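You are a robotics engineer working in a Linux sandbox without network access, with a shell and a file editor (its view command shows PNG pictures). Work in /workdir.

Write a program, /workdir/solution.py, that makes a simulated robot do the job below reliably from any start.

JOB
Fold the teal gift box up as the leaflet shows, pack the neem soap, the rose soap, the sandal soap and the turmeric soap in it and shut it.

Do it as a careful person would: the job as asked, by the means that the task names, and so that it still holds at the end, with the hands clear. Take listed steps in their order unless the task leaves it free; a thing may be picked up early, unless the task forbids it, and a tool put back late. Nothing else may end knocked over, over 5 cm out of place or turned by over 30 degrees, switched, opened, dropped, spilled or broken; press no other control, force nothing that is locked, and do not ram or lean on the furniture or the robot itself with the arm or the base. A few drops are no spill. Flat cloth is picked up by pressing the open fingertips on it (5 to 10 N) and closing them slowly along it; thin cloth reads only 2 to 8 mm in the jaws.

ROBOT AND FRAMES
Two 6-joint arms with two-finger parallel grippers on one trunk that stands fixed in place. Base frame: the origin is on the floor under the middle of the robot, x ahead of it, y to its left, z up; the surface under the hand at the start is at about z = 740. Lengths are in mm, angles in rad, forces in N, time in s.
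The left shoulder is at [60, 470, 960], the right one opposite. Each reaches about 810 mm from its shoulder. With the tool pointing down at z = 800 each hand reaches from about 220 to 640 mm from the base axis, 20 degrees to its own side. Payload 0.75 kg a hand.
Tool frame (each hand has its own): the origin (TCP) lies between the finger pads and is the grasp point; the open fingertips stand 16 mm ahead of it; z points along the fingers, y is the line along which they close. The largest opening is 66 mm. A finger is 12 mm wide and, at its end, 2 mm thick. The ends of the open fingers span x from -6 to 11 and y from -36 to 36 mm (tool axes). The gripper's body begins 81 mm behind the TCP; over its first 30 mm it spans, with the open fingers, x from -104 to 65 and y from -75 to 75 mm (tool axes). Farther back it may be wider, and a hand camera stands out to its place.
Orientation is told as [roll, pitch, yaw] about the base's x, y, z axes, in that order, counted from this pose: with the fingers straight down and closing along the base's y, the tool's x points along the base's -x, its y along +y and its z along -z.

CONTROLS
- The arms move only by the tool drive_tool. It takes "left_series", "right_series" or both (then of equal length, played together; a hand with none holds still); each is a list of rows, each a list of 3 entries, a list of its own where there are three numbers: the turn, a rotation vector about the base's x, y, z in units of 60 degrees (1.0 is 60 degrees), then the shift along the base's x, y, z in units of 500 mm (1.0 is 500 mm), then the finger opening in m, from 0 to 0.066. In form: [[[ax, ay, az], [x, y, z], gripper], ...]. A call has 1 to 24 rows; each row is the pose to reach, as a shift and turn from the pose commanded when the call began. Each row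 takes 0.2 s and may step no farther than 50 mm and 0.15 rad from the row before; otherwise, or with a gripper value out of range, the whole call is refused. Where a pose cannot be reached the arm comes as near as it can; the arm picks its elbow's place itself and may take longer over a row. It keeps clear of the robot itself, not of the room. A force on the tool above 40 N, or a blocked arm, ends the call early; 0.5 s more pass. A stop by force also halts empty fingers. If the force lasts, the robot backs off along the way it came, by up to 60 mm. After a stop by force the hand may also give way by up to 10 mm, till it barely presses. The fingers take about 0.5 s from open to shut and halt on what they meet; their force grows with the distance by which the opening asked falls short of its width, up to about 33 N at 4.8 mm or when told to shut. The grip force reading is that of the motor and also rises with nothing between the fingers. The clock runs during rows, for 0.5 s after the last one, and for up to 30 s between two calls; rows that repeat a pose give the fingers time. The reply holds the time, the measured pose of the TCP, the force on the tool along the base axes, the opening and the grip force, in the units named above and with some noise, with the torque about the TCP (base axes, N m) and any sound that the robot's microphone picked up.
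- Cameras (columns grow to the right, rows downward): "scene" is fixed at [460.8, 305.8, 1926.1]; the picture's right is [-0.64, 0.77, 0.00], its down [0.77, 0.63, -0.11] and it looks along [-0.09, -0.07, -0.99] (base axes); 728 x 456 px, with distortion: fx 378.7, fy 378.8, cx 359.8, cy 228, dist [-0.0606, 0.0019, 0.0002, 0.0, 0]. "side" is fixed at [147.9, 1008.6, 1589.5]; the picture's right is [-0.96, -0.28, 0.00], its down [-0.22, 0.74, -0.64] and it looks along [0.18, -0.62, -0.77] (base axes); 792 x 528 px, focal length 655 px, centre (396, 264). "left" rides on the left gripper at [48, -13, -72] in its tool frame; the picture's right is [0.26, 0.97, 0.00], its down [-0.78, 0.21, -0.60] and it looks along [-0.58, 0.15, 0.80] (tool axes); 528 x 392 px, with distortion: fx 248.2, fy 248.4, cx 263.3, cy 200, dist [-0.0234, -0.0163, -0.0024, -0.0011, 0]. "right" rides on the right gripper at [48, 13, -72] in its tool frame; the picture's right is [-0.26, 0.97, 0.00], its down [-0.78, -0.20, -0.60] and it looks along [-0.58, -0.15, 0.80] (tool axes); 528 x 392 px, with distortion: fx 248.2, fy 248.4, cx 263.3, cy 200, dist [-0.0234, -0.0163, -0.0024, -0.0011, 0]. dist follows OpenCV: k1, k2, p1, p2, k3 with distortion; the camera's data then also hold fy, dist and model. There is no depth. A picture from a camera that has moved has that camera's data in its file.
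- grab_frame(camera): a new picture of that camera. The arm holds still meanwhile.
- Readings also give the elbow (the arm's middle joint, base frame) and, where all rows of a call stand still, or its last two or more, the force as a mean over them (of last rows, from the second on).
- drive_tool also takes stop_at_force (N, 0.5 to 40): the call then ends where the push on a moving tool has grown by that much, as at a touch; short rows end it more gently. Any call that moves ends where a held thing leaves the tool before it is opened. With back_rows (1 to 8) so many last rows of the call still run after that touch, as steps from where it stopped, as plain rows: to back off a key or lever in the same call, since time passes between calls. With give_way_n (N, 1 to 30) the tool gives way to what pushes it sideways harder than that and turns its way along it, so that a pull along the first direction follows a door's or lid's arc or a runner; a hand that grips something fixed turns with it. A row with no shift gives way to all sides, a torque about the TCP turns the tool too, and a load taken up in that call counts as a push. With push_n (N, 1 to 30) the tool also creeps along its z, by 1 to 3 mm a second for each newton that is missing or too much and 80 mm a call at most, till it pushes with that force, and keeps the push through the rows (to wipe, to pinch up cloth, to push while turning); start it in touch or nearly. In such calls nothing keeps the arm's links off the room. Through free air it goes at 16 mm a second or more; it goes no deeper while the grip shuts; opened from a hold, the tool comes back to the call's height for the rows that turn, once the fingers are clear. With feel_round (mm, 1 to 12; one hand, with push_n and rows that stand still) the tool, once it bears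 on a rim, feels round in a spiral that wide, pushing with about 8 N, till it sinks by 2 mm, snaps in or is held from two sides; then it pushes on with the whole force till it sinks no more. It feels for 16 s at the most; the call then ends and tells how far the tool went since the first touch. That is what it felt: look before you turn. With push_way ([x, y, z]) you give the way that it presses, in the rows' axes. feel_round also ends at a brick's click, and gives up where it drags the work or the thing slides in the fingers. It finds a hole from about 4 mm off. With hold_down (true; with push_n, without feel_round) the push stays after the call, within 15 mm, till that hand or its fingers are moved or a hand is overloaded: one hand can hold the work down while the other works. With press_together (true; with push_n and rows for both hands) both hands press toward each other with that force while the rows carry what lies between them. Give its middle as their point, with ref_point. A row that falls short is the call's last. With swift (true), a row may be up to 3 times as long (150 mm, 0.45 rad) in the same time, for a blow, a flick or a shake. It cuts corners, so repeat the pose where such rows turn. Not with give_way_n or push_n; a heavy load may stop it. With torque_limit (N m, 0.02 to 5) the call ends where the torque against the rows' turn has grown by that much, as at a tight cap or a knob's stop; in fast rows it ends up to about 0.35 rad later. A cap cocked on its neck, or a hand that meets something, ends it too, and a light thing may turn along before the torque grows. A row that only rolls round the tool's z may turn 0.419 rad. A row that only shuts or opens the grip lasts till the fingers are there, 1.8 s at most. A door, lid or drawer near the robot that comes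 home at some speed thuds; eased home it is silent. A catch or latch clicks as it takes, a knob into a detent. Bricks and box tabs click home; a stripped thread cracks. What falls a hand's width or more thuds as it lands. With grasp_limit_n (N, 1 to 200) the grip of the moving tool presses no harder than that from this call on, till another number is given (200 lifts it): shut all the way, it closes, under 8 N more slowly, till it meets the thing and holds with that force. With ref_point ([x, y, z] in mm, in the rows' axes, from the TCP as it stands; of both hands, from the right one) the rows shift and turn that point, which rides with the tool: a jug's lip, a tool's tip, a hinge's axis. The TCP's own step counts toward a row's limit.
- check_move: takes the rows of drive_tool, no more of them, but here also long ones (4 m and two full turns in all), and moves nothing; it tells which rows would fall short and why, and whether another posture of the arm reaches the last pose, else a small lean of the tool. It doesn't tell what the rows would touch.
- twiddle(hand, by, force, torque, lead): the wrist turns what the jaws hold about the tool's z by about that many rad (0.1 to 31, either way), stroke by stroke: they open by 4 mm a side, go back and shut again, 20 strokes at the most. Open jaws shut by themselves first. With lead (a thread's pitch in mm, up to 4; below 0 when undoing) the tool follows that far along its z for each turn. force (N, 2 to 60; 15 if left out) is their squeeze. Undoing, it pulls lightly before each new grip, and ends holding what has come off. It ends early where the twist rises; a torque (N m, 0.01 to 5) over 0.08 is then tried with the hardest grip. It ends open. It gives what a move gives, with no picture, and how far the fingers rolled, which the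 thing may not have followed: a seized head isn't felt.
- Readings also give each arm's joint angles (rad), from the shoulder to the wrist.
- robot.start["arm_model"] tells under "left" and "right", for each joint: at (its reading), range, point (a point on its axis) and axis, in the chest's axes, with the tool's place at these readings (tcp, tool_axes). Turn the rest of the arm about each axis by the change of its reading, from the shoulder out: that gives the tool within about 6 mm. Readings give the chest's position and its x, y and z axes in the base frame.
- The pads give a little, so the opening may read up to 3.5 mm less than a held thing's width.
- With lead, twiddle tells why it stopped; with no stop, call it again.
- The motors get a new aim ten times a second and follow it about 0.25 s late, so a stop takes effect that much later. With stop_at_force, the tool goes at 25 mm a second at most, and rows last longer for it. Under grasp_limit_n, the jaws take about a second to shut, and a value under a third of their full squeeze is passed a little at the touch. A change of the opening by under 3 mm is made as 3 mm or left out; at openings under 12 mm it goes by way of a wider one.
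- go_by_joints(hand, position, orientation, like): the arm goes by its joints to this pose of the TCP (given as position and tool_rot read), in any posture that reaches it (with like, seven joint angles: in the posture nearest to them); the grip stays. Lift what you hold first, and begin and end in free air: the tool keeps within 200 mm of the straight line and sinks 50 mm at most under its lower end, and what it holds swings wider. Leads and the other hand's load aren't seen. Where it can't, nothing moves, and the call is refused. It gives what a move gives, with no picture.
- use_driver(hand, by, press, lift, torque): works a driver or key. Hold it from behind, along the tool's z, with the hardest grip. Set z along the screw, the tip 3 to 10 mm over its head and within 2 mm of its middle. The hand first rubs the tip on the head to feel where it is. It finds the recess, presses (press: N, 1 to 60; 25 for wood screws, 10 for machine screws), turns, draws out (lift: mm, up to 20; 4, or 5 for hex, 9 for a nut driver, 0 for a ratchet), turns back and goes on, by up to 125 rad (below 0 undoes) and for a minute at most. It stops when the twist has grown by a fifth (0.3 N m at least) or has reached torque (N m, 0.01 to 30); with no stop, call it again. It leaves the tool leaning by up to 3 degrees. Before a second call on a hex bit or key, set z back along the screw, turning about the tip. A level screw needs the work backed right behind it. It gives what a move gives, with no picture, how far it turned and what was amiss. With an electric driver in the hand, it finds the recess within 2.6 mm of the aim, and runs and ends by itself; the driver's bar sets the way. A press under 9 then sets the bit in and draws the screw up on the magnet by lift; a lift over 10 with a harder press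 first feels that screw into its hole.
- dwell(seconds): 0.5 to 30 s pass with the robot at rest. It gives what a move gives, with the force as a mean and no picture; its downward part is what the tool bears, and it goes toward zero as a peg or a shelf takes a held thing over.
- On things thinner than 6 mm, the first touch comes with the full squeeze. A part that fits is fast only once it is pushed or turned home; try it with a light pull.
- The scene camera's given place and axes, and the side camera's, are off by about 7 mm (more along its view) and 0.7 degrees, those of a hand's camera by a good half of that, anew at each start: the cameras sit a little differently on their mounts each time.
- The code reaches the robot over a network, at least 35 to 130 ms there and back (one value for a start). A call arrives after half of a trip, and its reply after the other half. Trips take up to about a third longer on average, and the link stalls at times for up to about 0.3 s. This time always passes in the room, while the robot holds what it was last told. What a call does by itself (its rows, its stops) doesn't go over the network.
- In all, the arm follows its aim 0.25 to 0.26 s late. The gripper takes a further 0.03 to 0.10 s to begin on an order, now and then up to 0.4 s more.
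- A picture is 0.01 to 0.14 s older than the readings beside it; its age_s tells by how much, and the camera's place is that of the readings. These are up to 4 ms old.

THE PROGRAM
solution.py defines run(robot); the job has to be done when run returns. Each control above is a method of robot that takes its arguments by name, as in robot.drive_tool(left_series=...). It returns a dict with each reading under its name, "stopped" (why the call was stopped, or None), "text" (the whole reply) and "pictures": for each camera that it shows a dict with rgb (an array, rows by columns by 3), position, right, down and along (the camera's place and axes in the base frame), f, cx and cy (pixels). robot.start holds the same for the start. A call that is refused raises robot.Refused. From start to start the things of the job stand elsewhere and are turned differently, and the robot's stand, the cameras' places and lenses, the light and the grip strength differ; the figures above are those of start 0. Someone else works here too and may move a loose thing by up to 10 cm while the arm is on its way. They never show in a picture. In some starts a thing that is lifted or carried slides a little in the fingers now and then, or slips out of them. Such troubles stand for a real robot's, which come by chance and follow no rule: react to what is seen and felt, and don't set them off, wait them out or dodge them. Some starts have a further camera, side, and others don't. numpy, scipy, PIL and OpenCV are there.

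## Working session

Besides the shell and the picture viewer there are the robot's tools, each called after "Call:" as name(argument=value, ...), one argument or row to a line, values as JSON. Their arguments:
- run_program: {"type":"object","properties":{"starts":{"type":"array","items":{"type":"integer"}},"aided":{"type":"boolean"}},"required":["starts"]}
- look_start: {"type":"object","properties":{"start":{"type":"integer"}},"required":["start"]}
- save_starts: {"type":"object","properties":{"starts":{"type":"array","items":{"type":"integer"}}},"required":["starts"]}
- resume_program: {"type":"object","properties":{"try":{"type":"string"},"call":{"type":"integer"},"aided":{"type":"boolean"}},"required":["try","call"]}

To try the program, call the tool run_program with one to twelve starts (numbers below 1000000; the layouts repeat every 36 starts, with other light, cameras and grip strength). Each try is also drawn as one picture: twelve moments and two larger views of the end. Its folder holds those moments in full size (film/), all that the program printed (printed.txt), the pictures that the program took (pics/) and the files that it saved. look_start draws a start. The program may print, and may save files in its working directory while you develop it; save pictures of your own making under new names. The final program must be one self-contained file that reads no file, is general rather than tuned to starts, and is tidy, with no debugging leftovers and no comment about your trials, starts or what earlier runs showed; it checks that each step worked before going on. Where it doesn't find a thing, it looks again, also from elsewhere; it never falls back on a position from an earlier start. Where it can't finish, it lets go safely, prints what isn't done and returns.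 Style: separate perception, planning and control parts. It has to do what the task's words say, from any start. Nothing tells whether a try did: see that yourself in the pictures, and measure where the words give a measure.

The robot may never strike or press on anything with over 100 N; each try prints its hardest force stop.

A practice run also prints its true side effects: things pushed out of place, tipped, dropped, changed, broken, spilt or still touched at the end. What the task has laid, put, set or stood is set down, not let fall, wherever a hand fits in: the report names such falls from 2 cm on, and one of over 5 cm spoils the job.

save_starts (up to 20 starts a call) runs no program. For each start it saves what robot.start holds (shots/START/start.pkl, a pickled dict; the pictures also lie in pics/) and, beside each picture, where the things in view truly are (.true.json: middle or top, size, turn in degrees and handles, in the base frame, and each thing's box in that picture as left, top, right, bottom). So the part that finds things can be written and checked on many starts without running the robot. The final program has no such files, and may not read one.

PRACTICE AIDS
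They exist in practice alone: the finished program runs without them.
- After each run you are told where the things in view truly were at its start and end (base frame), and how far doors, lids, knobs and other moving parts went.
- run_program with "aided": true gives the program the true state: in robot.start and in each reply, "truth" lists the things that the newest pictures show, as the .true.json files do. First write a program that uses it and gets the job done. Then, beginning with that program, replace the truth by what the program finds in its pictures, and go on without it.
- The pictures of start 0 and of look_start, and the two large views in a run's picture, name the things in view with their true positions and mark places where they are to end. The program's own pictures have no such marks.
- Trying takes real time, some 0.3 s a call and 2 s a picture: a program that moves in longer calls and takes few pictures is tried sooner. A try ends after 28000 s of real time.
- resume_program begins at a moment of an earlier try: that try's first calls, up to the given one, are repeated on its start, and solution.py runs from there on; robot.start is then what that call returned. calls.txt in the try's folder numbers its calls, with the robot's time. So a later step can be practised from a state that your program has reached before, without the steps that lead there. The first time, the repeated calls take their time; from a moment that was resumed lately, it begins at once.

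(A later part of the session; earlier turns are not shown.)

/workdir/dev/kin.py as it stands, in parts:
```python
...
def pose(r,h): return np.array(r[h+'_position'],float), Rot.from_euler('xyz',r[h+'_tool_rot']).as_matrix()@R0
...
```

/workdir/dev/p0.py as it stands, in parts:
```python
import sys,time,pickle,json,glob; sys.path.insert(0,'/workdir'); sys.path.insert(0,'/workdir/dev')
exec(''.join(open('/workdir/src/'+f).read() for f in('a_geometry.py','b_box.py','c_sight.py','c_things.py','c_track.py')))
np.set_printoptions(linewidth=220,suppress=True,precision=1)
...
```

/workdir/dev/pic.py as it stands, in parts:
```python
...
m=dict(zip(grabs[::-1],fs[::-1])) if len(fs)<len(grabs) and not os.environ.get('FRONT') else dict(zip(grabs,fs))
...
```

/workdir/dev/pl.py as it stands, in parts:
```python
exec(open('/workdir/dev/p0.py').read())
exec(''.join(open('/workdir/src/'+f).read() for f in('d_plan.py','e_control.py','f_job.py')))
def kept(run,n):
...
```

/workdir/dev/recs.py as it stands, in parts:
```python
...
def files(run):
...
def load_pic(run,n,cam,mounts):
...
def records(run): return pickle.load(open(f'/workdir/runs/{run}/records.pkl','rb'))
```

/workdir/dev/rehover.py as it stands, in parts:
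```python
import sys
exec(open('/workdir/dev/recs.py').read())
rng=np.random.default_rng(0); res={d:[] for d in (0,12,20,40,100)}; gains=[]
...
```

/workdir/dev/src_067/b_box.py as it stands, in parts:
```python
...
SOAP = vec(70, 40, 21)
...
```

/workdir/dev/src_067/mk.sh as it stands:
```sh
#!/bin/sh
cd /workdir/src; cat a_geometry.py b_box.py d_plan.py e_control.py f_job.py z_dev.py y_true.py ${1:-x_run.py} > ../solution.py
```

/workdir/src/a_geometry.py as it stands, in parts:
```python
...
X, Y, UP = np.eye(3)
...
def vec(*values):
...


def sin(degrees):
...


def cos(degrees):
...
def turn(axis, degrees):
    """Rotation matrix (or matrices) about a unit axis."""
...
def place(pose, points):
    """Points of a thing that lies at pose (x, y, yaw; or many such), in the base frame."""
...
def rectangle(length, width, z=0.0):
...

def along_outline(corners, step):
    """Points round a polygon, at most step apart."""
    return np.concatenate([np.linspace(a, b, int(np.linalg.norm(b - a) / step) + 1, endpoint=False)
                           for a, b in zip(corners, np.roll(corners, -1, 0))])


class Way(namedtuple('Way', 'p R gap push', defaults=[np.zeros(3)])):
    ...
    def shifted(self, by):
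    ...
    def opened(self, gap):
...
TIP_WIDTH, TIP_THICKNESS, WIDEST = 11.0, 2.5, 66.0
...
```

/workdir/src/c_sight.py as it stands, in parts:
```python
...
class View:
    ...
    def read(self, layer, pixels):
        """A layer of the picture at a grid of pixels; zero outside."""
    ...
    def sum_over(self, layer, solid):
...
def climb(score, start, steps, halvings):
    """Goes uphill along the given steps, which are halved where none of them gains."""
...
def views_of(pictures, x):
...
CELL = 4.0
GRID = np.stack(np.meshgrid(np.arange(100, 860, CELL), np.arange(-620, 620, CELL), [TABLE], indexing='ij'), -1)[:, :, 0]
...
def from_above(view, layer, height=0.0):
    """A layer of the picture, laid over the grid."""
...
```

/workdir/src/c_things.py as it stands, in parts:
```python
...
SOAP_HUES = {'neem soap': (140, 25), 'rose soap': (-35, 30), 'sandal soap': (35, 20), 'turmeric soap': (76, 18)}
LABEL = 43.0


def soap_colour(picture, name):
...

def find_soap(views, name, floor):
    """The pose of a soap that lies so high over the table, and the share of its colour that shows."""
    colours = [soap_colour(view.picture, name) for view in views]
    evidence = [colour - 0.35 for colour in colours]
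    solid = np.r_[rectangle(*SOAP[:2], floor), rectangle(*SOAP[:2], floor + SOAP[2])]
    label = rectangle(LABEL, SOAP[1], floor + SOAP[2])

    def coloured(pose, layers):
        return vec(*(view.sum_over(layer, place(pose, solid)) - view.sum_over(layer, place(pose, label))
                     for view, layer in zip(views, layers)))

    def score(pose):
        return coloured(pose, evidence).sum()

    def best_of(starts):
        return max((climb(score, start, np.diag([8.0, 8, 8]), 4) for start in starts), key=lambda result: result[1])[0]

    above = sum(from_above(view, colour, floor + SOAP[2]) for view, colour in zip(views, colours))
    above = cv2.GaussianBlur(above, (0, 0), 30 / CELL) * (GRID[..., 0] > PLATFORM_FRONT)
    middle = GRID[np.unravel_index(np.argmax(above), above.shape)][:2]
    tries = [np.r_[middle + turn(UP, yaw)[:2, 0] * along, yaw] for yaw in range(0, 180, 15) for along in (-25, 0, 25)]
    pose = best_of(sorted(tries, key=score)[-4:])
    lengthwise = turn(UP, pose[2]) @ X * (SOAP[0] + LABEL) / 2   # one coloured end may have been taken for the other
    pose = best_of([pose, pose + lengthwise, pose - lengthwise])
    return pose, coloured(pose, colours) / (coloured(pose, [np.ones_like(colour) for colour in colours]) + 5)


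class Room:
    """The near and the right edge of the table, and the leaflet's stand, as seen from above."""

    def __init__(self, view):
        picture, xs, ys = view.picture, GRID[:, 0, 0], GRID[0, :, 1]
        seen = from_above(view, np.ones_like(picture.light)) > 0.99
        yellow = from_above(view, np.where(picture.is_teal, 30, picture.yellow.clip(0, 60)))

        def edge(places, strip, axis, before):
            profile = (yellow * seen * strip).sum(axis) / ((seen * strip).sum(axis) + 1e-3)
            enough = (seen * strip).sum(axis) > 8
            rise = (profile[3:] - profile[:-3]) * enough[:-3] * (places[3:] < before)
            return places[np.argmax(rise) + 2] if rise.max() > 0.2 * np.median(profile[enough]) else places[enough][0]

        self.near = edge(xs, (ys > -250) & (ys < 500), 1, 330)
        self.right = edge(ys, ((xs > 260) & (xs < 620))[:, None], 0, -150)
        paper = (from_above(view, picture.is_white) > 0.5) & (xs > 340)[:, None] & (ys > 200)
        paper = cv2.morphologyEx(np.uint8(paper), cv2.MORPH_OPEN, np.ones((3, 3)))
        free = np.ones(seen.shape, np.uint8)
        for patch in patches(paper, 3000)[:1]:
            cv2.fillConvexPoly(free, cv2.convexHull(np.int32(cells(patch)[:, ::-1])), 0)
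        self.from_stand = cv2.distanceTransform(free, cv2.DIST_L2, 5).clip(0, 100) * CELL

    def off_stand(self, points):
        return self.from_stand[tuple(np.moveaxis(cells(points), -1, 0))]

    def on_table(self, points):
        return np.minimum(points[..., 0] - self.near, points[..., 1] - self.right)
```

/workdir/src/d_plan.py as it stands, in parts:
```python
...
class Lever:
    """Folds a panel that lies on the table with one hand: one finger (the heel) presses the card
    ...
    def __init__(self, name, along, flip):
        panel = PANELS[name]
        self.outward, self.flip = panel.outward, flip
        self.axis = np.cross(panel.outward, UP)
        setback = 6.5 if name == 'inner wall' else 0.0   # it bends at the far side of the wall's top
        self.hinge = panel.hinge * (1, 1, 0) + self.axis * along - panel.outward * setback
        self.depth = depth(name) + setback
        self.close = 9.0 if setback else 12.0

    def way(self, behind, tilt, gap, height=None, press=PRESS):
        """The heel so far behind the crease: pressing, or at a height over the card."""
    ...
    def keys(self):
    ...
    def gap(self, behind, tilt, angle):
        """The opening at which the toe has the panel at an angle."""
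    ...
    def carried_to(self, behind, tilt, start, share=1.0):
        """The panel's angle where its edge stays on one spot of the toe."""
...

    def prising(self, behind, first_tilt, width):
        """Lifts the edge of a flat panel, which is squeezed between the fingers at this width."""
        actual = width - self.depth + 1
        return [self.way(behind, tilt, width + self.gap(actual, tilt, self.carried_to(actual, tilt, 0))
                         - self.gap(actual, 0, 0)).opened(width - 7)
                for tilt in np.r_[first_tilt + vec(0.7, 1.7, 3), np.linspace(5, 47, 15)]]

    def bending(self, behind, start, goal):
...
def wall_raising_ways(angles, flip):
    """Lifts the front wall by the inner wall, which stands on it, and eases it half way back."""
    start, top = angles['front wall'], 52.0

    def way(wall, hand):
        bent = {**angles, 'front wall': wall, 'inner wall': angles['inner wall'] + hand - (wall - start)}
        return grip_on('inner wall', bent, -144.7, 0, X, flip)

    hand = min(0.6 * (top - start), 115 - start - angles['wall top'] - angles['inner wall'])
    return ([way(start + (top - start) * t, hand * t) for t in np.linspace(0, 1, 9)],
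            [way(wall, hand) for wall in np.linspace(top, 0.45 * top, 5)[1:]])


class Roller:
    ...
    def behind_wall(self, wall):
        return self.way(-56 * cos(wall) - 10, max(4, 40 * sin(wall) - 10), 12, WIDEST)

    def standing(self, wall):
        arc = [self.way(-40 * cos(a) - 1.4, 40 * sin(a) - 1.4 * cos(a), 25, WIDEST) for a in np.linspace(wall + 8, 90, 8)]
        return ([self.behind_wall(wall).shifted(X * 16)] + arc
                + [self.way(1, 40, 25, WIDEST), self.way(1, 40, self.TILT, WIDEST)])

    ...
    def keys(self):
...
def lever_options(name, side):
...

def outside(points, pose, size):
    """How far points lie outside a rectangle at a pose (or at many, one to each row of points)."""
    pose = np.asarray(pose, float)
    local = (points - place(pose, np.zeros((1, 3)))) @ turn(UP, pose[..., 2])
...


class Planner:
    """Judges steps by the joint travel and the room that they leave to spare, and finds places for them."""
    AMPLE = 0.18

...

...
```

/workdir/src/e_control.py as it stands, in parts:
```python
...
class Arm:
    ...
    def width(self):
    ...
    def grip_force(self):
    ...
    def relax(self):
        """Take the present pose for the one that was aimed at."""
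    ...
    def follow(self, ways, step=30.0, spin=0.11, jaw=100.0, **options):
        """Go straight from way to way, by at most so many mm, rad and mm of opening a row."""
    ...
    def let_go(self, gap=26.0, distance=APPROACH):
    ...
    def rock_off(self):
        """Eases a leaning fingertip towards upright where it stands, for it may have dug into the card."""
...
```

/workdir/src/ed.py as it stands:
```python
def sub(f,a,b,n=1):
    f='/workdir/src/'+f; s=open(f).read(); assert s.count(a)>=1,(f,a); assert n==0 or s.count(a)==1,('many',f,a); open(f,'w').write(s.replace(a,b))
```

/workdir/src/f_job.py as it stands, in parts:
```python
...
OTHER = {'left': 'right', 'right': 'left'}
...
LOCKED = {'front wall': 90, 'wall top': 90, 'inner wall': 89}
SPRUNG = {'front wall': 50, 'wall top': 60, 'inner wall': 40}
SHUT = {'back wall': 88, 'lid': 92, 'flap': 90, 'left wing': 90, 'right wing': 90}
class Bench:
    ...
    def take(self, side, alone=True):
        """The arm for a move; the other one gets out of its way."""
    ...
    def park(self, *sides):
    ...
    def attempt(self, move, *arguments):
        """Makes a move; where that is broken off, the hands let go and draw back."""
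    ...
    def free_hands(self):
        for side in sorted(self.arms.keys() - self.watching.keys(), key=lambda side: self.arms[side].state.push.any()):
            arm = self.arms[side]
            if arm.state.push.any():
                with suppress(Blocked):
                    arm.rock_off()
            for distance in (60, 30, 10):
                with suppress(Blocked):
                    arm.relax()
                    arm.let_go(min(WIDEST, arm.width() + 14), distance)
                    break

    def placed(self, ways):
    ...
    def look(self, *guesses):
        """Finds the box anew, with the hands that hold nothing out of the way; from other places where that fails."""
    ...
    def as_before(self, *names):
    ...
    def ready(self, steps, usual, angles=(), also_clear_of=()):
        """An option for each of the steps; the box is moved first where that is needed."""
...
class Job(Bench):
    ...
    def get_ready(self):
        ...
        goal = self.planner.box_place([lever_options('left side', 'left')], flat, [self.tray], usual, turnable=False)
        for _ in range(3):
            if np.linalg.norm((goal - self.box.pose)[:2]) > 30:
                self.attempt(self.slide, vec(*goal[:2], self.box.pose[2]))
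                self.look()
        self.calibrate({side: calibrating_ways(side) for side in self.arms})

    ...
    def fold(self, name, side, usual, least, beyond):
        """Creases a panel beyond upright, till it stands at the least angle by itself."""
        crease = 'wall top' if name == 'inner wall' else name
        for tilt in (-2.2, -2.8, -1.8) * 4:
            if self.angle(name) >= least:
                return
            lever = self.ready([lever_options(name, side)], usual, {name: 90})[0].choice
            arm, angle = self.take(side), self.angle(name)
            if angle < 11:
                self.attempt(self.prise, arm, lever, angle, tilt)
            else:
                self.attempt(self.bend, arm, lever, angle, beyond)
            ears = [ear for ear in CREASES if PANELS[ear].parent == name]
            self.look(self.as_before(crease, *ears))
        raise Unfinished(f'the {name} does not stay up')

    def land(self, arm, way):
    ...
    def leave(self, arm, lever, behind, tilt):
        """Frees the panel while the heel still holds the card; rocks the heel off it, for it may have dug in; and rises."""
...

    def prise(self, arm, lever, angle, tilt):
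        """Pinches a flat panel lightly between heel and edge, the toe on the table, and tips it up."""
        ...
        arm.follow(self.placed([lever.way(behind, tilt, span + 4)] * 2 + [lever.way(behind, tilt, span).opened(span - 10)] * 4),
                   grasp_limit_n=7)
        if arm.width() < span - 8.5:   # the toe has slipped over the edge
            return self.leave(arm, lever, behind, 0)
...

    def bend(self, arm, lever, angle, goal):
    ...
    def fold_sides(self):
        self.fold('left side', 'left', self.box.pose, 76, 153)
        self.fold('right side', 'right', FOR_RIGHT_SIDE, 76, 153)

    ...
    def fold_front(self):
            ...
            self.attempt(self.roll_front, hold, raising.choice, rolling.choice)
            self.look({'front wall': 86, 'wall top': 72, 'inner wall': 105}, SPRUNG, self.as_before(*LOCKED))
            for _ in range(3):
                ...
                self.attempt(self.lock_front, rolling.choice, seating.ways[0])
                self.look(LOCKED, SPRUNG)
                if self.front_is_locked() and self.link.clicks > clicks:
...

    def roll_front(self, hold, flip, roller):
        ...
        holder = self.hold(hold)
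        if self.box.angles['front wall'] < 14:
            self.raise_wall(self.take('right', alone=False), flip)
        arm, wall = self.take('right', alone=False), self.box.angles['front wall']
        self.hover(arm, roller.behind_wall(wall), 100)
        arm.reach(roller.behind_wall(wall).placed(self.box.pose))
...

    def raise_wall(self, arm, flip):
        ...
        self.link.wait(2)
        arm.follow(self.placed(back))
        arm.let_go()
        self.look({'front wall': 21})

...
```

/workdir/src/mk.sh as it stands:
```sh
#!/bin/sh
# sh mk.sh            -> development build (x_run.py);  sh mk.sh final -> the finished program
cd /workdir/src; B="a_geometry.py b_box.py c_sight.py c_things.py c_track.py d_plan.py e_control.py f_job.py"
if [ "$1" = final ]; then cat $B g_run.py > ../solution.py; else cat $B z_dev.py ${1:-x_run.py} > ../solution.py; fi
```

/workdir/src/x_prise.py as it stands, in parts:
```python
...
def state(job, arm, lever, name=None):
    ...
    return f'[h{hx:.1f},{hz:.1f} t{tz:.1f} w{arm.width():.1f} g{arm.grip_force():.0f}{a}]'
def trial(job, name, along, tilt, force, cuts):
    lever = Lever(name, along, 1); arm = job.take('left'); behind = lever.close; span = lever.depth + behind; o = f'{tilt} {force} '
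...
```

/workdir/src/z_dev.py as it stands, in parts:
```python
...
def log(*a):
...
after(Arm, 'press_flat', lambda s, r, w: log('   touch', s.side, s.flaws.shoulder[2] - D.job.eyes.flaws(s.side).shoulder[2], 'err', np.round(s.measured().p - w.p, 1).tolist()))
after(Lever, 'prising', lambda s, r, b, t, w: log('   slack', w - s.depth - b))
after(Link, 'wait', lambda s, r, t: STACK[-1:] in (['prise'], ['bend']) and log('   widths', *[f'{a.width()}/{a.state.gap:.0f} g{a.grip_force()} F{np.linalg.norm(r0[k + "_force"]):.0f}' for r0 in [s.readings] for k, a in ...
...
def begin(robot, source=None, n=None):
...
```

Call:
resume_program(
  try="085_start19",
  call=677,
  aided=true,
)

```text
start 19: the program ran to its end; ended at 1425 s after 66 calls; force stops 0; side effects: soap dish was pushed out of place; picture: runs/087_start19/film.png
truly, at the start (base frame, mm): teal gift box middle [275.0, 112.0, 741.0], turned -120.0 degrees; neem soap middle [422.0, -205.0, 754.0], turned -65.0 degrees; teal gift box inside top [276.0, 111.0, 743.0], turned -120.0 degrees; rose soap middle [344.0, -236.0, 754.0], turned -70.0 degrees; sandal soap middle [461.0, -301.0, 754.0], turned -72.0 degrees; turmeric soap middle [383.0, -332.0, 754.0], turned -66.0 degrees; teal gift box back wall middle [353.0, 66.0, 741.0], turned to -0.0 degrees (shut 90.0, open 0.0); teal gift box lid middle [427.0, 23.0, 741.0], turned to -0.0 degrees (shut 90.0, open 0.0); teal gift box right back ear middle [290.0, -42.0, 741.0], turned to 0.0 degrees (shut 90.0, open 0.0); teal gift box left back ear middle [416.0, 175.0, 741.0], turned to 0.0 degrees (shut 90.0, open 0.0); teal gift box right lid wing middle [372.0, -78.0, 741.0], turned to 0.0 degrees (shut 90.0, open 0.0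); teal gift box left lid wing middle [488.0, 121.0, 741.0], turned to 0.0 degrees (shut 90.0, open 0.0); teal gift box right side middle [212.0, 3.0, 741.0], turned to 0.0 degrees (shut 90.0, open 0.0); teal gift box left side middle [338.0, 220.0, 741.0], turned to 0.0 degrees (shut 90.0, open 0.0); teal gift box lid flap middle [497.0, -18.0, 741.0], turned to 0.0 degrees (shut 90.0, open 0.0); teal gift box front wall middle [197.0, 158.0, 741.0], turned to -0.0 degrees (shut 90.0, open 0.0)
truly, at the end (base frame, mm): teal gift box middle [340.0, -14.0, 742.0], turned -20.0 degrees; neem soap middle [474.0, -286.0, 754.0], turned -66.0 degrees; teal gift box inside top [340.0, -12.0, 743.0], turned -20.0 degrees; rose soap middle [395.0, -317.0, 754.0], turned -71.0 degrees; sandal soap middle [511.0, -383.0, 754.0], turned -73.0 degrees; turmeric soap middle [433.0, -413.0, 754.0], turned -67.0 degrees; guest soap tray middle [453.0, -350.0, 747.0], turned -159.0 degrees; teal gift box left lid wing middle [299.0, 192.0, 755.0], turned to 49.9 degrees (shut 90.0, open 0.0); teal gift box wall top middle [318.0, -74.0, 790.0], turned to 88.4 degrees (shut 90.0, open 0.0); teal gift box right side middle [435.0, -49.0, 766.0], turned to 89.1 degrees (shut 90.0, open 0.0); box leaflet middle [527.0, 576.0, 873.0], turned -92.0 degrees; teal gift box front wall middle [317.0, -77.0, 766.0], turned to 89.4 degrees (shut 90.0, open 0.0); teal gift box inner wall middle [319.0, -70.0, 766.0], turned to 90.8 degrees (shut 90.0, open 0.0); teal gift box lid flap middle [428.0, 228.0, 742.0], turned to 0.1 degrees (shut 90.0, open 0.0); teal gift box lid middle [400.0, 152.0, 741.0], turned to 0.0 degrees (shut 90.0, open 0.0)
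truly, parts that move: teal gift box back wall turns from 90 (shut) to 0 (open) degrees: -0 at the start, -0 to -0 on the way, -0 at the end; teal gift box lid turns from 90 (shut) to 0 (open) degrees: -0 at the start, -0 to -0 on the way, 0 at the end; teal gift box right back ear turns from 90 (shut) to 0 (open) degrees: 0 at the start, 0 to 80.1 on the way, 80.1 at the end; teal gift box left back ear turns from 90 (shut) to 0 (open) degrees: 0 at the start, 0 to 86.5 on the way, 86.5 at the end; teal gift box right lid wing turns from 90 (shut) to 0 (open) degrees: 0 at the start, 0 to 89.7 on the way, 89.7 at the end; teal gift box left lid wing turns from 90 (shut) to 0 (open) degrees: 0 at the start, 0 to 49.9 on the way, 49.9 at the end; teal gift box right side turns from 90 (shut) to 0 (open) degrees: 0 at the start, 0 to 89.1 on the way, 89.1 at the end; teal gift box left side turns from 90 (shut) to 0 (open) degrees: 0 at the start, 0 to 89.1 on the way, 89.1 at the end
```

```bash
cd /workdir; grep -v "touch" runs/087_start19/log.txt | cut -c1-700 | sed 's/ e \[[^]]*\]//' 
```

```text
   slack 0.8
-2.2 7 [h-14.1,2.9 t1.2 w51.8 g5] 18[h-14.6,2.8 t36.5 w44.8 g0 A0][13 14 23]
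691 t1357 look [344  -9  71] 462/2  fw=83(89) wt=70(88) f=1(0) 0.7s
   slack -2.0
-2.2 7 [h-11.1,3.1 t0.9 w49.0 g7] 5[h-11.4,2.8 t9.2 w48.5 g5 A12][ 7 16 20] 18[h-11.8,3.1 t34.2 w41.5 g0 A0][14 15 22]
707 t1380 look [340  -7  70] 492/2  fw=84(89) wt=69(88) iw=86(91) f=0(0) 1.0s
   slack 0.0
-2.2 7 [h-13.3,3.1 t0.9 w51.0 g9] 4[h-13.2,3.3 t7.4 w50.5 g8 A9][ 6 16 20] 5[h-13.5,3.0 t9.8 w50.5 g7 A13][ 7 17 21] 6[h-13.0,3.1 t11.5 w44.2 g0 A0][ 4 12 20]
725 t1402 look [340  -9  70] 459/3  fw=83(89) wt=72(88) iw=85(91) f=1(0) 0.9s
   slack -0.2
-2.2 11 [h-13.1,2.9 t0.7 w50.8 g10] 4[h-13.1,2.8 t6.8 w50.5 g9 A9][ 5 17 21] 5[h-13.2,3.1 t9.9 w50.0 g9 A13][ 5 13 21] 6[h-12.8,3.1 t11.4 w43.5 g0 A0][ 5 14 19]
743 t1425 look [340 -10  70] 468/1  fw=83(89) wt=71(88) iw=85(91) f=1(0) 1.0s
```

```bash
cd /workdir/src; python3 - <<'E'
s=open('x_prise.py').read()
a=s.index('def trial'); 
s=s[:a]+'''def trial(job, name, along, tilt, force, bias):
    lever = Lever(name, along, 1); arm = job.take('left'); behind = lever.close; span = lever.depth + behind; o = f'{tilt} {force} {bias} '
    job.land(arm, lever.way(behind, 0, span + 4))
    arm.follow(job.placed([lever.way(behind, tilt, span + 4)] * 2 + [lever.way(behind, tilt, span).opened(span - 10)] * 4), grasp_limit_n=force); o += state(job, arm, lever)
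    ways = job.placed([w._replace(push=w.push + lever.outward * bias) for w in lever.prising(behind, tilt, arm.width())])
    cuts = (0, 4, 5, 6, 7)
    for a, b in zip(cuts, cuts[1:]):
        arm.follow(ways[a:b]); o += f' {b}' + state(job, arm, lever, name) + str(np.int32(turn(UP, -job.box.pose[2]) @ job.link.readings['left_force'])[0])
        if arm.width() < arm.state.gap + 1 and arm.grip_force() < 1.5: break
    log(o)
    job.leave(arm, lever, behind, 5 + 3 * (b - 4))
    job.look(job.as_before(name))
def run(robot):
    job = begin(robot, '085_start19', 677)
    for tilt, force, bias in [(-2.8, 11, 4), (-3.4, 7, 0), (-2.8, 16, 0), (-2.2, 7, -4), (-2.8, 7, -4), (-2.8, 11, -4), (-2.8, 11, -8), (-2.8, 16, -8), (-2.2, 7, 0)]:
        with suppress(Blocked): trial(job, 'flap', 40, tilt, force, bias)
        if job.box.angles['flap'] > 9: break
'''
open('x_prise.py','w').write(s)
E
sh mk.sh x_prise.py
```

```text
(no output)
```

Call:
resume_program(
  try="085_start19",
  call=677,
  aided=true,
)

```text
start 19: the program ran to its end; ended at 1471 s after 116 calls; force stops 0; side effects: soap dish was pushed out of place; picture: runs/088_start19/film.png
truly, at the start (base frame, mm): teal gift box middle [275.0, 112.0, 741.0], turned -120.0 degrees; neem soap middle [422.0, -205.0, 754.0], turned -65.0 degrees; teal gift box inside top [276.0, 111.0, 743.0], turned -120.0 degrees; rose soap middle [344.0, -236.0, 754.0], turned -70.0 degrees; sandal soap middle [461.0, -301.0, 754.0], turned -72.0 degrees; turmeric soap middle [383.0, -332.0, 754.0], turned -66.0 degrees; teal gift box back wall middle [353.0, 66.0, 741.0], turned to -0.0 degrees (shut 90.0, open 0.0); teal gift box lid middle [427.0, 23.0, 741.0], turned to -0.0 degrees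 (shut 90.0, open 0.0); teal gift box right back ear middle [290.0, -42.0, 741.0], turned to 0.0 degrees (shut 90.0, open 0.0); teal gift box left back ear middle [416.0, 175.0, 741.0], turned to 0.0 degrees (shut 90.0, open 0.0); teal gift box right lid wing middle [372.0, -78.0, 741.0], turned to 0.0 degrees (shut 90.0, open 0.0); teal gift box left lid wing middle [488.0, 121.0, 741.0], turned to 0.0 degrees (shut 90.0, open 0.0); teal gift box right side middle [212.0, 3.0, 741.0], turned to 0.0 degrees (shut 90.0, open 0.0); teal gift box left side middle [338.0, 220.0, 741.0], turned to 0.0 degrees (shut 90.0, open 0.0); teal gift box lid flap middle [497.0, -18.0, 741.0], turned to 0.0 degrees (shut 90.0, open 0.0); teal gift box front wall middle [197.0, 158.0, 741.0], turned to -0.0 degrees (shut 90.0, open 0.0)
truly, at the end (base frame, mm): teal gift box middle [354.0, -29.0, 742.0], turned -15.0 degrees; neem soap middle [474.0, -286.0, 754.0], turned -66.0 degrees; teal gift box inside top [355.0, -27.0, 743.0], turned -15.0 degrees; rose soap middle [395.0, -317.0, 754.0], turned -71.0 degrees; sandal soap middle [511.0, -383.0, 754.0], turned -73.0 degrees; turmeric soap middle [433.0, -413.0, 754.0], turned -67.0 degrees; guest soap tray middle [453.0, -350.0, 747.0], turned -159.0 degrees; teal gift box wall top middle [337.0, -90.0, 790.0], turned to 88.4 degrees (shut 90.0, open 0.0); teal gift box front wall middle [336.0, -93.0, 766.0], turned to 89.4 degrees (shut 90.0, open 0.0); teal gift box inner wall middle [338.0, -86.0, 766.0], turned to 90.8 degrees (shut 90.0, open 0.0); teal gift box right side middle [452.0, -56.0, 766.0], turned to 89.1 degrees (shut 90.0, open 0.0); teal gift box left lid wing middle [297.0, 173.0, 755.0], turned to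 49.9 degrees (shut 90.0, open 0.0); box leaflet middle [527.0, 576.0, 873.0], turned -92.0 degrees; teal gift box lid flap middle [423.0, 219.0, 744.0], turned to 8.3 degrees (shut 90.0, open 0.0); teal gift box lid middle [401.0, 141.0, 742.0], turned to -0.0 degrees (shut 90.0, open 0.0)
truly, parts that move: teal gift box back wall turns from 90 (shut) to 0 (open) degrees: -0 at the start, -0 to -0 on the way, -0 at the end; teal gift box lid turns from 90 (shut) to 0 (open) degrees: -0 at the start, -0 to -0 on the way, -0 at the end; teal gift box right back ear turns from 90 (shut) to 0 (open) degrees: 0 at the start, 0 to 80.1 on the way, 80 at the end; teal gift box left back ear turns from 90 (shut) to 0 (open) degrees: 0 at the start, 0 to 86.5 on the way, 86.4 at the end; teal gift box right lid wing turns from 90 (shut) to 0 (open) degrees: 0 at the start, 0 to 89.7 on the way, 89.7 at the end; teal gift box left lid wing turns from 90 (shut) to 0 (open) degrees: 0 at the start, 0 to 49.9 on the way, 49.9 at the end; teal gift box right side turns from 90 (shut) to 0 (open) degrees: 0 at the start, 0 to 89.1 on the way, 89.1 at the end; teal gift box left side turns from 90 (shut) to 0 (open) degrees: 0 at the start, 0 to 89.1 on the way, 89.1 at the end
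```

```bash
cd /workdir; grep -v "touch\|slack" runs/088_start19/log.txt | cut -c1-700 | sed 's/ e \[[^]]*\]//; s/fw=.* f=/f=/' 
```

```text
-2.8 11 4 [h-13.8,3.0 t0.2 w51.5 g9] 4[h-12.0,2.9 t7.3 w51.2 g9 A10]0 5[h-10.5,2.8 t9.4 w46.5 g2 A0]-1 6[h-9.6,2.9 t11.2 w44.0 g1 A0]0
695 t1357 look [350 -10  73] 466/3  f=1(0) 1.1s
-3.4 7 0 [h-11.3,2.6 t-0.1 w50.2 g4] 4[h-11.2,2.7 t7.2 w49.8 g7 A10]6 5[h-11.3,2.6 t9.5 w49.5 g6 A13]7 6[h-11.1,2.7 t11.1 w43.5 g0 A0]7
713 t1379 look [349 -11  73] 474/2  f=-0(0) 0.8s
-2.8 16 0 [h-8.7,2.8 t0.9 w46.5 g14] 4[h-7.8,2.8 t7.1 w45.2 g14 A9]10 5[h-8.1,2.8 t9.3 w45.0 g16 A12]9 6[h-8.0,2.9 t11.7 w44.8 g15 A16]11 7[h-8.0,3.0 t14.2 w44.5 g14 A19]11
733 t1402 look [348 -16  72] 454/2  f=3(3) 1.0s
-2.2 7 -4 [h-11.7,2.9 t0.9 w49.5 g8] 4[h-12.5,3.3 t7.0 w49.2 g8 A12]12 5[h-12.8,2.9 t9.4 w49.0 g7 A16]13 6[h-13.7,3.3 t12.0 w49.0 g7 A19]13 7[h-14.1,3.2 t14.4 w48.5 g6 A23]14
753 t1424 look [350 -18  73] 455/2  f=5(5) 1.0s
-2.8 7 -4 [h-11.0,2.9 t0.4 w48.5 g8] 4[h-13.1,2.9 t6.5 w48.0 g7 A14]12 5[h-13.0,2.9 t9.2 w47.8 g6 A18]12 6[h-13.7,3.0 t11.4 w47.5 g6 A21]13 7[h-13.8,2.8 t13.8 w47.2 g5 A25]13
773 t1447 look [353 -22  74] 450/2  f=7(6) 1.0s
-2.8 11 -4 [h-14.3,2.7 t0.2 w51.8 g9] 4[h-16.3,2.7 t6.4 w51.0 g9 A15]11 5[h-16.3,2.7 t9.3 w50.8 g10 A20]12 6[h-16.4,2.8 t11.8 w50.5 g9 A23]13 7[h-16.8,2.5 t14.0 w50.0 g9 A27]14
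793 t1471 look [355 -25  75] 442/2  f=9(8) 1.0s
```

```bash
cd /workdir; for s in 27 19; do grep -B3 -A12 -m1 "  raise_wall" runs/085_start$s/log.txt | cut -c1-170; echo; done; for s in 3 14 33; do grep -h -B3 -A2 '!! .*stopped' runs/085_start$s/log.txt | cut -c1-150; done
```

```text
360 t733 look [342 -53  95] e [-0.8  1.9  0.3] 398/2  wt=57(61) 0.8s
  roll_front
   touch left -2.7 err [0.8, 0.8, 0.5]
  raise_wall
   pinch 2.2 17.4
379 t769 look [341 -50  95] e [-1.6  1.8  0.2] 199/3  fw=12(8) 0.7s
  !! 382 ['r'] stopped in row 4 (right hand): the force on the tool passed its limit  [] [-5 -5  0]
   blocked in roll_front stopped in row 4 (right hand): the force on the to
  free_hands
391 t792 look [340 -40  95] e [-1.4  1.8  0.4] 370/4  fw=8(5) wt=61(61) iw=-4(1) 1.8s
  roll_front
   touch left -2.8 err [1.6, 1.4, 0.5]
  raise_wall
   pinch 2.2 17.5
409 t827 look [340 -40  95] e [-0.9  2.   0.4] 186/1  fw=22(20) 0.7s
      416 L1692 r err [-4.  0. -6.] w 66.0/66 g 0.1 F [  7. -12. -11.] | [-2. -1. -0.] fw=89 wt=57 lfe=98 lbe=86 rs=81 rfe=98 rbe=84

351 t724 look [340 -39  96] e [-0.1  2.   0.4] 420/3  wt=56(60) 1.0s
  roll_front
   touch left -1.8 err [2.4, 0.1, 0.5]
  raise_wall
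   pinch 2.0 20.3
370 t760 look [341 -37  96] e [ 0.   2.3 -0.1] 222/4  fw=13(12) 0.5s
  !! 373 ['r'] stopped in row 3 (right hand): the force on the tool passed its limit  [] [-1 -1  0]
   blocked in roll_front stopped in row 3 (right hand): the force on the to
  free_hands
382 t784 look [339 -30  96] e [0.2 1.9 0.1] 394/4  fw=8(6) wt=57(60) iw=1(1) 1.7s
  roll_front
   touch left -1.7 err [-0.5, 0.1, 0.5]
  raise_wall
   pinch 2.0 20.1
399 t820 look [340 -30  96] e [0.3 3.  0.2] 217/8  fw=20(20) 0.7s
      406 L1692 r err [-4. -1. -5.] w 66.0/66 g 0.0 F [  6. -11.  -8.] | [-2. -0. -0.] fw=89 wt=54 lfe=99 lbe=87 rs=72 rfe=105 rbe=80

   errors [  2.  -2.  -9.   7.   4.  -3.   0.   2.  -0.   0.  -0.  -0.   2.   2.  -0. -21.  21.   4.   1.  -0.   0.   0.   1.   3.   3.   6.  -2.  -4.
  tray [564. -89.  62.] [ 4. -3. -1.]
  slide_tray [ 564. -240.   62.  660. -240.   62.]
  !! 25 ['r'] stopped in row 4 (right hand): the force on the tool passed its limit  [] [12  9  1]
   blocked in slide_tray stopped in row 4 (right hand): the force on the to
  free_hands
--
   touch right 0.0 err [-0.2, -0.9, 0.5]
   slack -1.0
   widths 49.0/52 g0.1 F28
  !! 162 ['r'] stopped in row 2 (right hand): the force on the tool passed its limit  [] [1 2 3]
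   blocked in prise stopped in row 2 (right hand): the force on the to
  free_hands
293 t595 look [336 -57  96] e [-2.3  0.5 -0.3] 295/5  wt=21(22) 1.1s
  bend right [-115.   15.] -1
   touch right -0.1 err [0.9, 1.1, 0.5]
  !! 299 ['r'] stopped in row 11 (right hand): the force on the tool passed its limit [] [4 9 3]
   blocked in bend stopped in row 11 (right hand): the force on the t
  free_hands
--
376 t743 look [337 -34  96] e [-2.4  0.8 -0.2] 251/38  fw=71(46) wt=29(62) iw=25(16) 1.7s
  roll_front
   touch left -2.1 err [0.5, -0.5, 0.5]
  !! 387 ['r'] stopped in row 3 (right hand): the force on the tool passed its limit  [] [8 9 0]
   blocked in roll_front stopped in row 3 (right hand): the force on the to
  free_hands
```

```bash
cd /workdir/src
python3 - <<'E'
from ed import sub
# ---- soap search
s=open('c_things.py').read()
a=s.index('def find_soap'); b=s.index('class Room')
s=s[:a]+'''def find_soap(views, name, floor):
    """The pose of a soap that lies so high over the table, and how clearly (0 to 1) each view shows it."""
    colours = [soap_colour(view.picture, name) for view in views]
    evidence, ones = [colour - 0.35 for colour in colours], [np.ones_like(colour) for colour in colours]
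    solid, surround = (np.r_[rectangle(*SOAP[:2] + rim, floor), rectangle(*SOAP[:2] + rim, floor + SOAP[2])] for rim in (0, 30))
    label = rectangle(LABEL, SOAP[1], floor + SOAP[2])

    def between(pose, outer, inner, layers):
        return vec(*(view.sum_over(layer, place(pose, outer)) - view.sum_over(layer, place(pose, inner))
                     for view, layer in zip(views, layers)))

    def score(pose):
        return between(pose, solid, label, evidence).sum()

    def clearness(pose):
        ends, around = (between(pose, *part, colours) / (between(pose, *part, ones) + 5)
                        for part in ((solid, label), (surround, solid)))
        return ends - around

    def best_of(starts):
        return max((climb(score, start, np.diag([8.0, 8, 8]), 4) for start in starts), key=lambda result: result[1])[0]

    def soap_near(middle):
        tries = [np.r_[middle + turn(UP, yaw)[:2, 0] * along, yaw] for yaw in range(0, 180, 15) for along in (-25, 0, 25)]
        pose = best_of(sorted(tries, key=score)[-4:])
        lengthwise = turn(UP, pose[2]) @ X * (SOAP[0] + LABEL) / 2   # one coloured end may have been taken for the other
        return best_of([pose, pose + lengthwise, pose - lengthwise])

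    above = sum(from_above(view, colour, floor + SOAP[2]) for view, colour in zip(views, colours))
    above = cv2.GaussianBlur(above, (0, 0), 30 / CELL) * (outside(GRID, *WORK_PLACE) < 0)
    poses = []
    while len(poses) < 4 and not any(np.sort(clearness(pose))[-2:].mean() > 0.5 for pose in poses):
        middle = GRID[np.unravel_index(np.argmax(above), above.shape)]
        poses.append(soap_near(middle[:2]))
        above *= np.linalg.norm(GRID - middle, axis=2) > 80
    pose = max(poses, key=lambda pose: clearness(pose).sum())
    return pose, clearness(pose)


'''+s[b:]
s=s.replace("LABEL = 43.0\n","LABEL = 43.0\nWORK_PLACE = vec(480, -80, 0), vec(590, 960)   # pose and size of the area where soaps are looked for\n")
open('c_things.py','w').write(s)
# outside() moves to the geometry
s=open('d_plan.py').read()
a=s.index('def outside('); b=s.index('class Planner')
fn=s[a:b]; open('d_plan.py','w').write(s[:a]+s[b:])
sub('a_geometry.py','def along_outline(',fn+'def along_outline(')
E
cat > /tmp/s.py <<'E'
exec(open('/workdir/dev/recs.py').read())
import re
for run in sys.argv[1:]:
    mounts,recs=records(run); L=open(f'/workdir/runs/{run}/log.txt').read()
    if '== packing' not in L: continue
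    part=L[L.index('== packing'):]; part=part[:part.index('== shut')] if '== shut' in part else part
    calls=[int(m) for m in re.findall(r'^(\d+) t\d+ look',part,re.M)]; F=files(run); out=[]; t0=time.time(); n=0
    for r in recs:
        if r['pics'][-1][0] in calls[::2]:
            pics=[load_pic(run,k,c,mounts) for k,c in r['pics']]; views=views_of(pics,r['after']); row=[]
            nxt=[k for k in F if k>r['pics'][-1][0]][:2]
            close=views_of([load_pic(run,k,c,mounts) for k,c in zip(nxt,('scene','right'))],r['after']) if len(nxt)==2 and 'right' in F[nxt[1]] else None
            for name in SOAP_HUES:
                if name not in r['th']: continue
                t=r['th'][name]['centre']; p,c=find_soap(views,name,4); n+=1; e=np.linalg.norm(p[:2]-t[:2]); o=f'{name[:3]} {e:.0f} {c.max():.1f}'
                if close: p,c=find_soap(close,name,4); n+=1; o+=f'/{np.linalg.norm(p[:2]-t[:2]):.0f} {c.max():.1f}'
                row.append(o)
            print(run,r['pics'][-1][0],' | '.join(row))
    print('s per find',(time.time()-t0)/n)
E
python3 /tmp/s.py 085_start33 085_start27 085_start3 085_start14
```

```text
085_start33 672 nee 5 0.8 | ros 3 0.8 | san 5 0.8 | tur 4 0.8
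085_start33 698 nee 4 0.8/2 0.7 | ros 3 0.8/4 1.0 | san 4 0.8/5 1.0 | tur 5 0.8/3 0.9
085_start33 723 nee 3 0.8/3 0.7 | ros 4 0.8/4 0.7 | san 4 0.8/5 0.9 | tur 4 0.8/5 0.8
085_start33 739 nee 3 0.8/3 0.7 | ros 4 0.8/3 0.7 | san 4 0.8/5 0.9 | tur 4 0.8/5 0.7
s per find 1.4225053191184998
085_start27 583 nee 12 0.9/11 0.8 | ros 12 0.9/12 1.0 | san 13 0.8/14 0.8 | tur 13 0.7/13 0.7
085_start27 620 nee 11 0.4/20 0.2 | ros 10 0.7/64 0.2 | san 13 0.8/12 0.9 | tur 12 0.8/13 0.8
085_start27 660 nee 12 0.4/48 0.2 | ros 11 0.7/587 0.0 | san 10 0.4/101 0.0 | tur 13 0.8/13 0.7
s per find 2.262597660223643
085_start3 623 nee 0 0.7/0 0.9 | ros 1 0.9/1 0.9 | san 1 0.7/1 0.9 | tur 1 0.9/2 0.6
085_start3 657 nee 2 0.8/2 0.8 | ros 2 0.8/4 0.7 | san 1 0.8/1 0.9 | tur 0 0.9/2 0.9
085_start3 691 nee 2 0.6 | ros 2 0.7 | san 1 0.6 | tur 3 0.4
s per find 1.3430296897888183
085_start14 570 nee 4 0.8/6 0.9 | ros 6 0.9/7 0.9 | san 6 0.8/5 0.3 | tur 5 0.9/18 0.4
085_start14 603 nee 4 0.8/6 0.4 | ros 5 0.8/4 0.3 | san 5 0.8/7 0.9 | tur 6 0.9/7 0.8
085_start14 633 nee 3 0.7 | ros 3 0.8 | san 2 0.5 | tur 5 0.5
s per find 1.6611258149147035
```

```bash
cd /workdir/src; python3 - <<'E'
from ed import sub
# ---- prise: inward pull
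sub('d_plan.py','''    def prising(self, behind, first_tilt, width):
        """Lifts the edge of a flat panel, which is squeezed between the fingers at this width."""
        actual = width - self.depth + 1
        return [self.way(behind, tilt, width + self.gap(actual, tilt, self.carried_to(actual, tilt, 0))
                         - self.gap(actual, 0, 0)).opened(width - 7)
                for tilt in np.r_[first_tilt + vec(0.7, 1.7, 3), np.linspace(5, 47, 15)]]
''','''    def prising(self, behind, first_tilt, width, pull):
        """Lifts the edge of a flat panel, which is squeezed between the fingers at this width.
        The arm pulls towards the heel, so that the squeeze goes to the toe rather than into the table."""
        actual = width - self.depth + 1
        ways = [self.way(behind, tilt, width + self.gap(actual, tilt, self.carried_to(actual, tilt, 0)) - self.gap(actual, 0, 0))
                for tilt in np.r_[first_tilt + vec(0.7, 1.7, 3), np.linspace(5, 47, 15)]]
        return [way._replace(gap=width - 7, push=way.push - pull * self.outward) for way in ways]
''')
sub('d_plan.py','''        self.close = 9.0 if setback else 12.0
''','''        self.close, self.squeeze, self.pull = (9.0, 7, 1.5) if setback else (12.0, 9, 4.0)
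''')
sub('f_job.py','''        crease = 'wall top' if name == 'inner wall' else name
        for tilt in (-2.2, -2.8, -1.8) * 4:
            if self.angle(name) >= least:
                return
            lever = self.ready([lever_options(name, side)], usual, {name: 90})[0].choice
            arm, angle = self.take(side), self.angle(name)
            if angle < 11:
                self.attempt(self.prise, arm, lever, angle, tilt)
            else:
                self.attempt(self.bend, arm, lever, angle, beyond)
''','''        crease = 'wall top' if name == 'inner wall' else name
        for stroke in range(14):
            if self.angle(name) >= least:
                return
            lever = self.ready([lever_options(name, side)], usual, {name: 90})[0].choice
            arm, angle = self.take(side), self.angle(name)
            if angle < 11:
                self.attempt(self.prise, arm, lever, angle, (-2.4, -2.9, -2.0)[stroke % 3], lever.pull + stroke // 2 % 4)
            else:
                least -= 4 * (angle > 0.85 * least)   # a further stroke would gain little
                self.attempt(self.bend, arm, lever, angle, beyond)
''')
sub('f_job.py','def prise(self, arm, lever, angle, tilt):','def prise(self, arm, lever, angle, tilt, pull):')
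sub('f_job.py','''                   grasp_limit_n=7)
        if arm.width() < span - 8.5:''','''                   grasp_limit_n=lever.squeeze)
        if arm.width() < span - 8.5:''')
sub('f_job.py','lever.prising(behind, tilt, arm.width())','lever.prising(behind, tilt, arm.width(), pull)')
sub('f_job.py',"self.box.pose, 76, 153)","self.box.pose, 85, 153)")
sub('f_job.py',"FOR_RIGHT_SIDE, 76, 153)","FOR_RIGHT_SIDE, 85, 153)")
sub('z_dev.py',"lambda s, r, b, t, w:","lambda s, r, b, t, w, p:")
# ---- hands out of each other's way
sub('f_job.py','''        for side in sorted(self.arms.keys() - self.watching.keys(), key=lambda side: self.arms[side].state.push.any()):
            arm = self.arms[side]
            if arm.state.push.any():
                with suppress(Blocked):
                    arm.rock_off()
            for distance in (60, 30, 10):
                with suppress(Blocked):
                    arm.relax()
                    arm.let_go(min(WIDEST, arm.width() + 14), distance)
                    break
''','''        """The hands let go; one that holds the box down stays till the other is out of the way."""
        for side in sorted(self.arms.keys() - self.watching.keys(), key=lambda side: self.arms[side].state.push.any()):
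            arm = self.arms[side]
            if arm.state.push.any():
                with suppress(Blocked):
                    self.park(OTHER[side])
                with suppress(Blocked):
                    arm.rock_off()
            for distance in (60, 30, 10):
                with suppress(Blocked):
                    arm.relax()
                    arm.let_go(min(WIDEST, arm.width() + 14), distance)
                    break
''')
# ---- raising the wall
sub('d_plan.py','''np.linspace(top, 0.45 * top, 5)[1:]])''','''np.linspace(top, 0.58 * top, 5)[1:]])''')
sub('f_job.py','''        if self.box.angles['front wall'] < 14:
            self.raise_wall(self.take('right', alone=False), flip)
        arm, wall = self.take('right', alone=False), self.box.angles['front wall']
''','''        for _ in range(3):
            if self.box.angles['front wall'] < 16:
                self.raise_wall(self.take('right', alone=False), flip)
        arm, wall = self.take('right', alone=False), self.box.angles['front wall']
''')
sub('f_job.py','''        arm.follow(self.placed(back))
        arm.let_go()
        self.look({'front wall': 21})''','''        arm.follow(self.placed(back))
        arm.let_go(32)
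        self.look({'front wall': 21}, {'front wall': 10})''')
sub('d_plan.py',"self.way(-56 * cos(wall) - 10, max(4, 40 * sin(wall) - 10), 12, WIDEST)","self.way(-49 * cos(wall) - max(7, 52 * cos(wall + 55)) - 10, max(4, 40 * sin(wall) - 10), 12, WIDEST)")
sub('d_plan.py',"return ([self.behind_wall(wall).shifted(X * 16)] + arc","return ([self.way(6 - 56 * cos(wall), max(4, 40 * sin(wall) - 10), 12, WIDEST)] + arc")
sub('f_job.py',"SPRUNG = {'front wall': 50, 'wall top': 60, 'inner wall': 40}","SPRUNG = [{'front wall': 46, 'wall top': 60, 'inner wall': angle} for angle in (5, 25, 45)]")
sub('f_job.py',"105}, SPRUNG, self","105}, *SPRUNG, self")
sub('f_job.py',"self.look(LOCKED, SPRUNG)","self.look(LOCKED, *SPRUNG)")
E
cat dev/relook.py 2>/dev/null | head -5; cat ../dev/relook.py
```

```text
import sys
exec(open('/workdir/dev/recs.py').read())
SHORT = {n: ''.join(w[0] for w in n.split()) for n in CREASES}
def filled(recs):
    T=np.array([r['true'] for r in recs]); out=T.copy()
    for j in range(3,17):
        k=np.flatnonzero(~np.isnan(T[:,j]))
        for i in np.flatnonzero(np.isnan(T[:,j])):
            a,b=k[k<i],k[k>i]
            if len(a) and len(b) and abs(T[a[-1],j]-T[b[0],j])<4: out[i,j]=T[b[0],j]
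    return out
allerr=[]
for run in sys.argv[1:]:
    mounts,recs=records(run); T=filled(recs); angles=None; worked=set(); n=0; t0=time.time()
    for r,true in zip(recs,T):
        if r['kind']!='look' or np.isnan(true[0]) or r['th']['teal gift box']['centre'][2]>748: continue
        pics=[load_pic(run,k,c,mounts) for k,c in r['pics']]
        e=Eyes.__new__(Eyes); e.box=Box(); b=r['before']; e.box.pose=b[:3].copy(); e.box.angles=dict(angles or zip(CREASES,b[3:17])); e.errors=b[17:]; e.worked=worked; pics=[p for p in pics if p.p[2]>900 or len(pics)>3]
        fits=[]; e.adopt=lambda f:(fits.append(f),Eyes.adopt(e,f))[1]
        ok=e.locate(pics,r['guesses']); x=fits[-1].x; angles=e.box.angles; err=x[:17]-true; n+=1
        iw,wt=ANGLE['inner wall'],ANGLE['wall top']; err[iw]+=err[wt]; err[wt]=0; allerr.append(err)
        bad=[c for c in CREASES if abs(err[ANGLE[c]])>6]
        if bad or not ok or len(fits)>1 or np.abs(err[:2]).max()>3.5: print(run,r['pics'][-1][0],ok,len(fits),f'{fits[-1].agreeing}/{fits[-1].contradicted}',err[:3],*[f'{SHORT[c]}={x[ANGLE[c]]:.0f}({true[ANGLE[c]]:.0f})' for c in bad])
    print(run,n,'looks',round((time.time()-t0)/max(n,1),1),'s each')
print('rms',np.sqrt(np.nanmean(np.array(allerr)**2,0)))
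```

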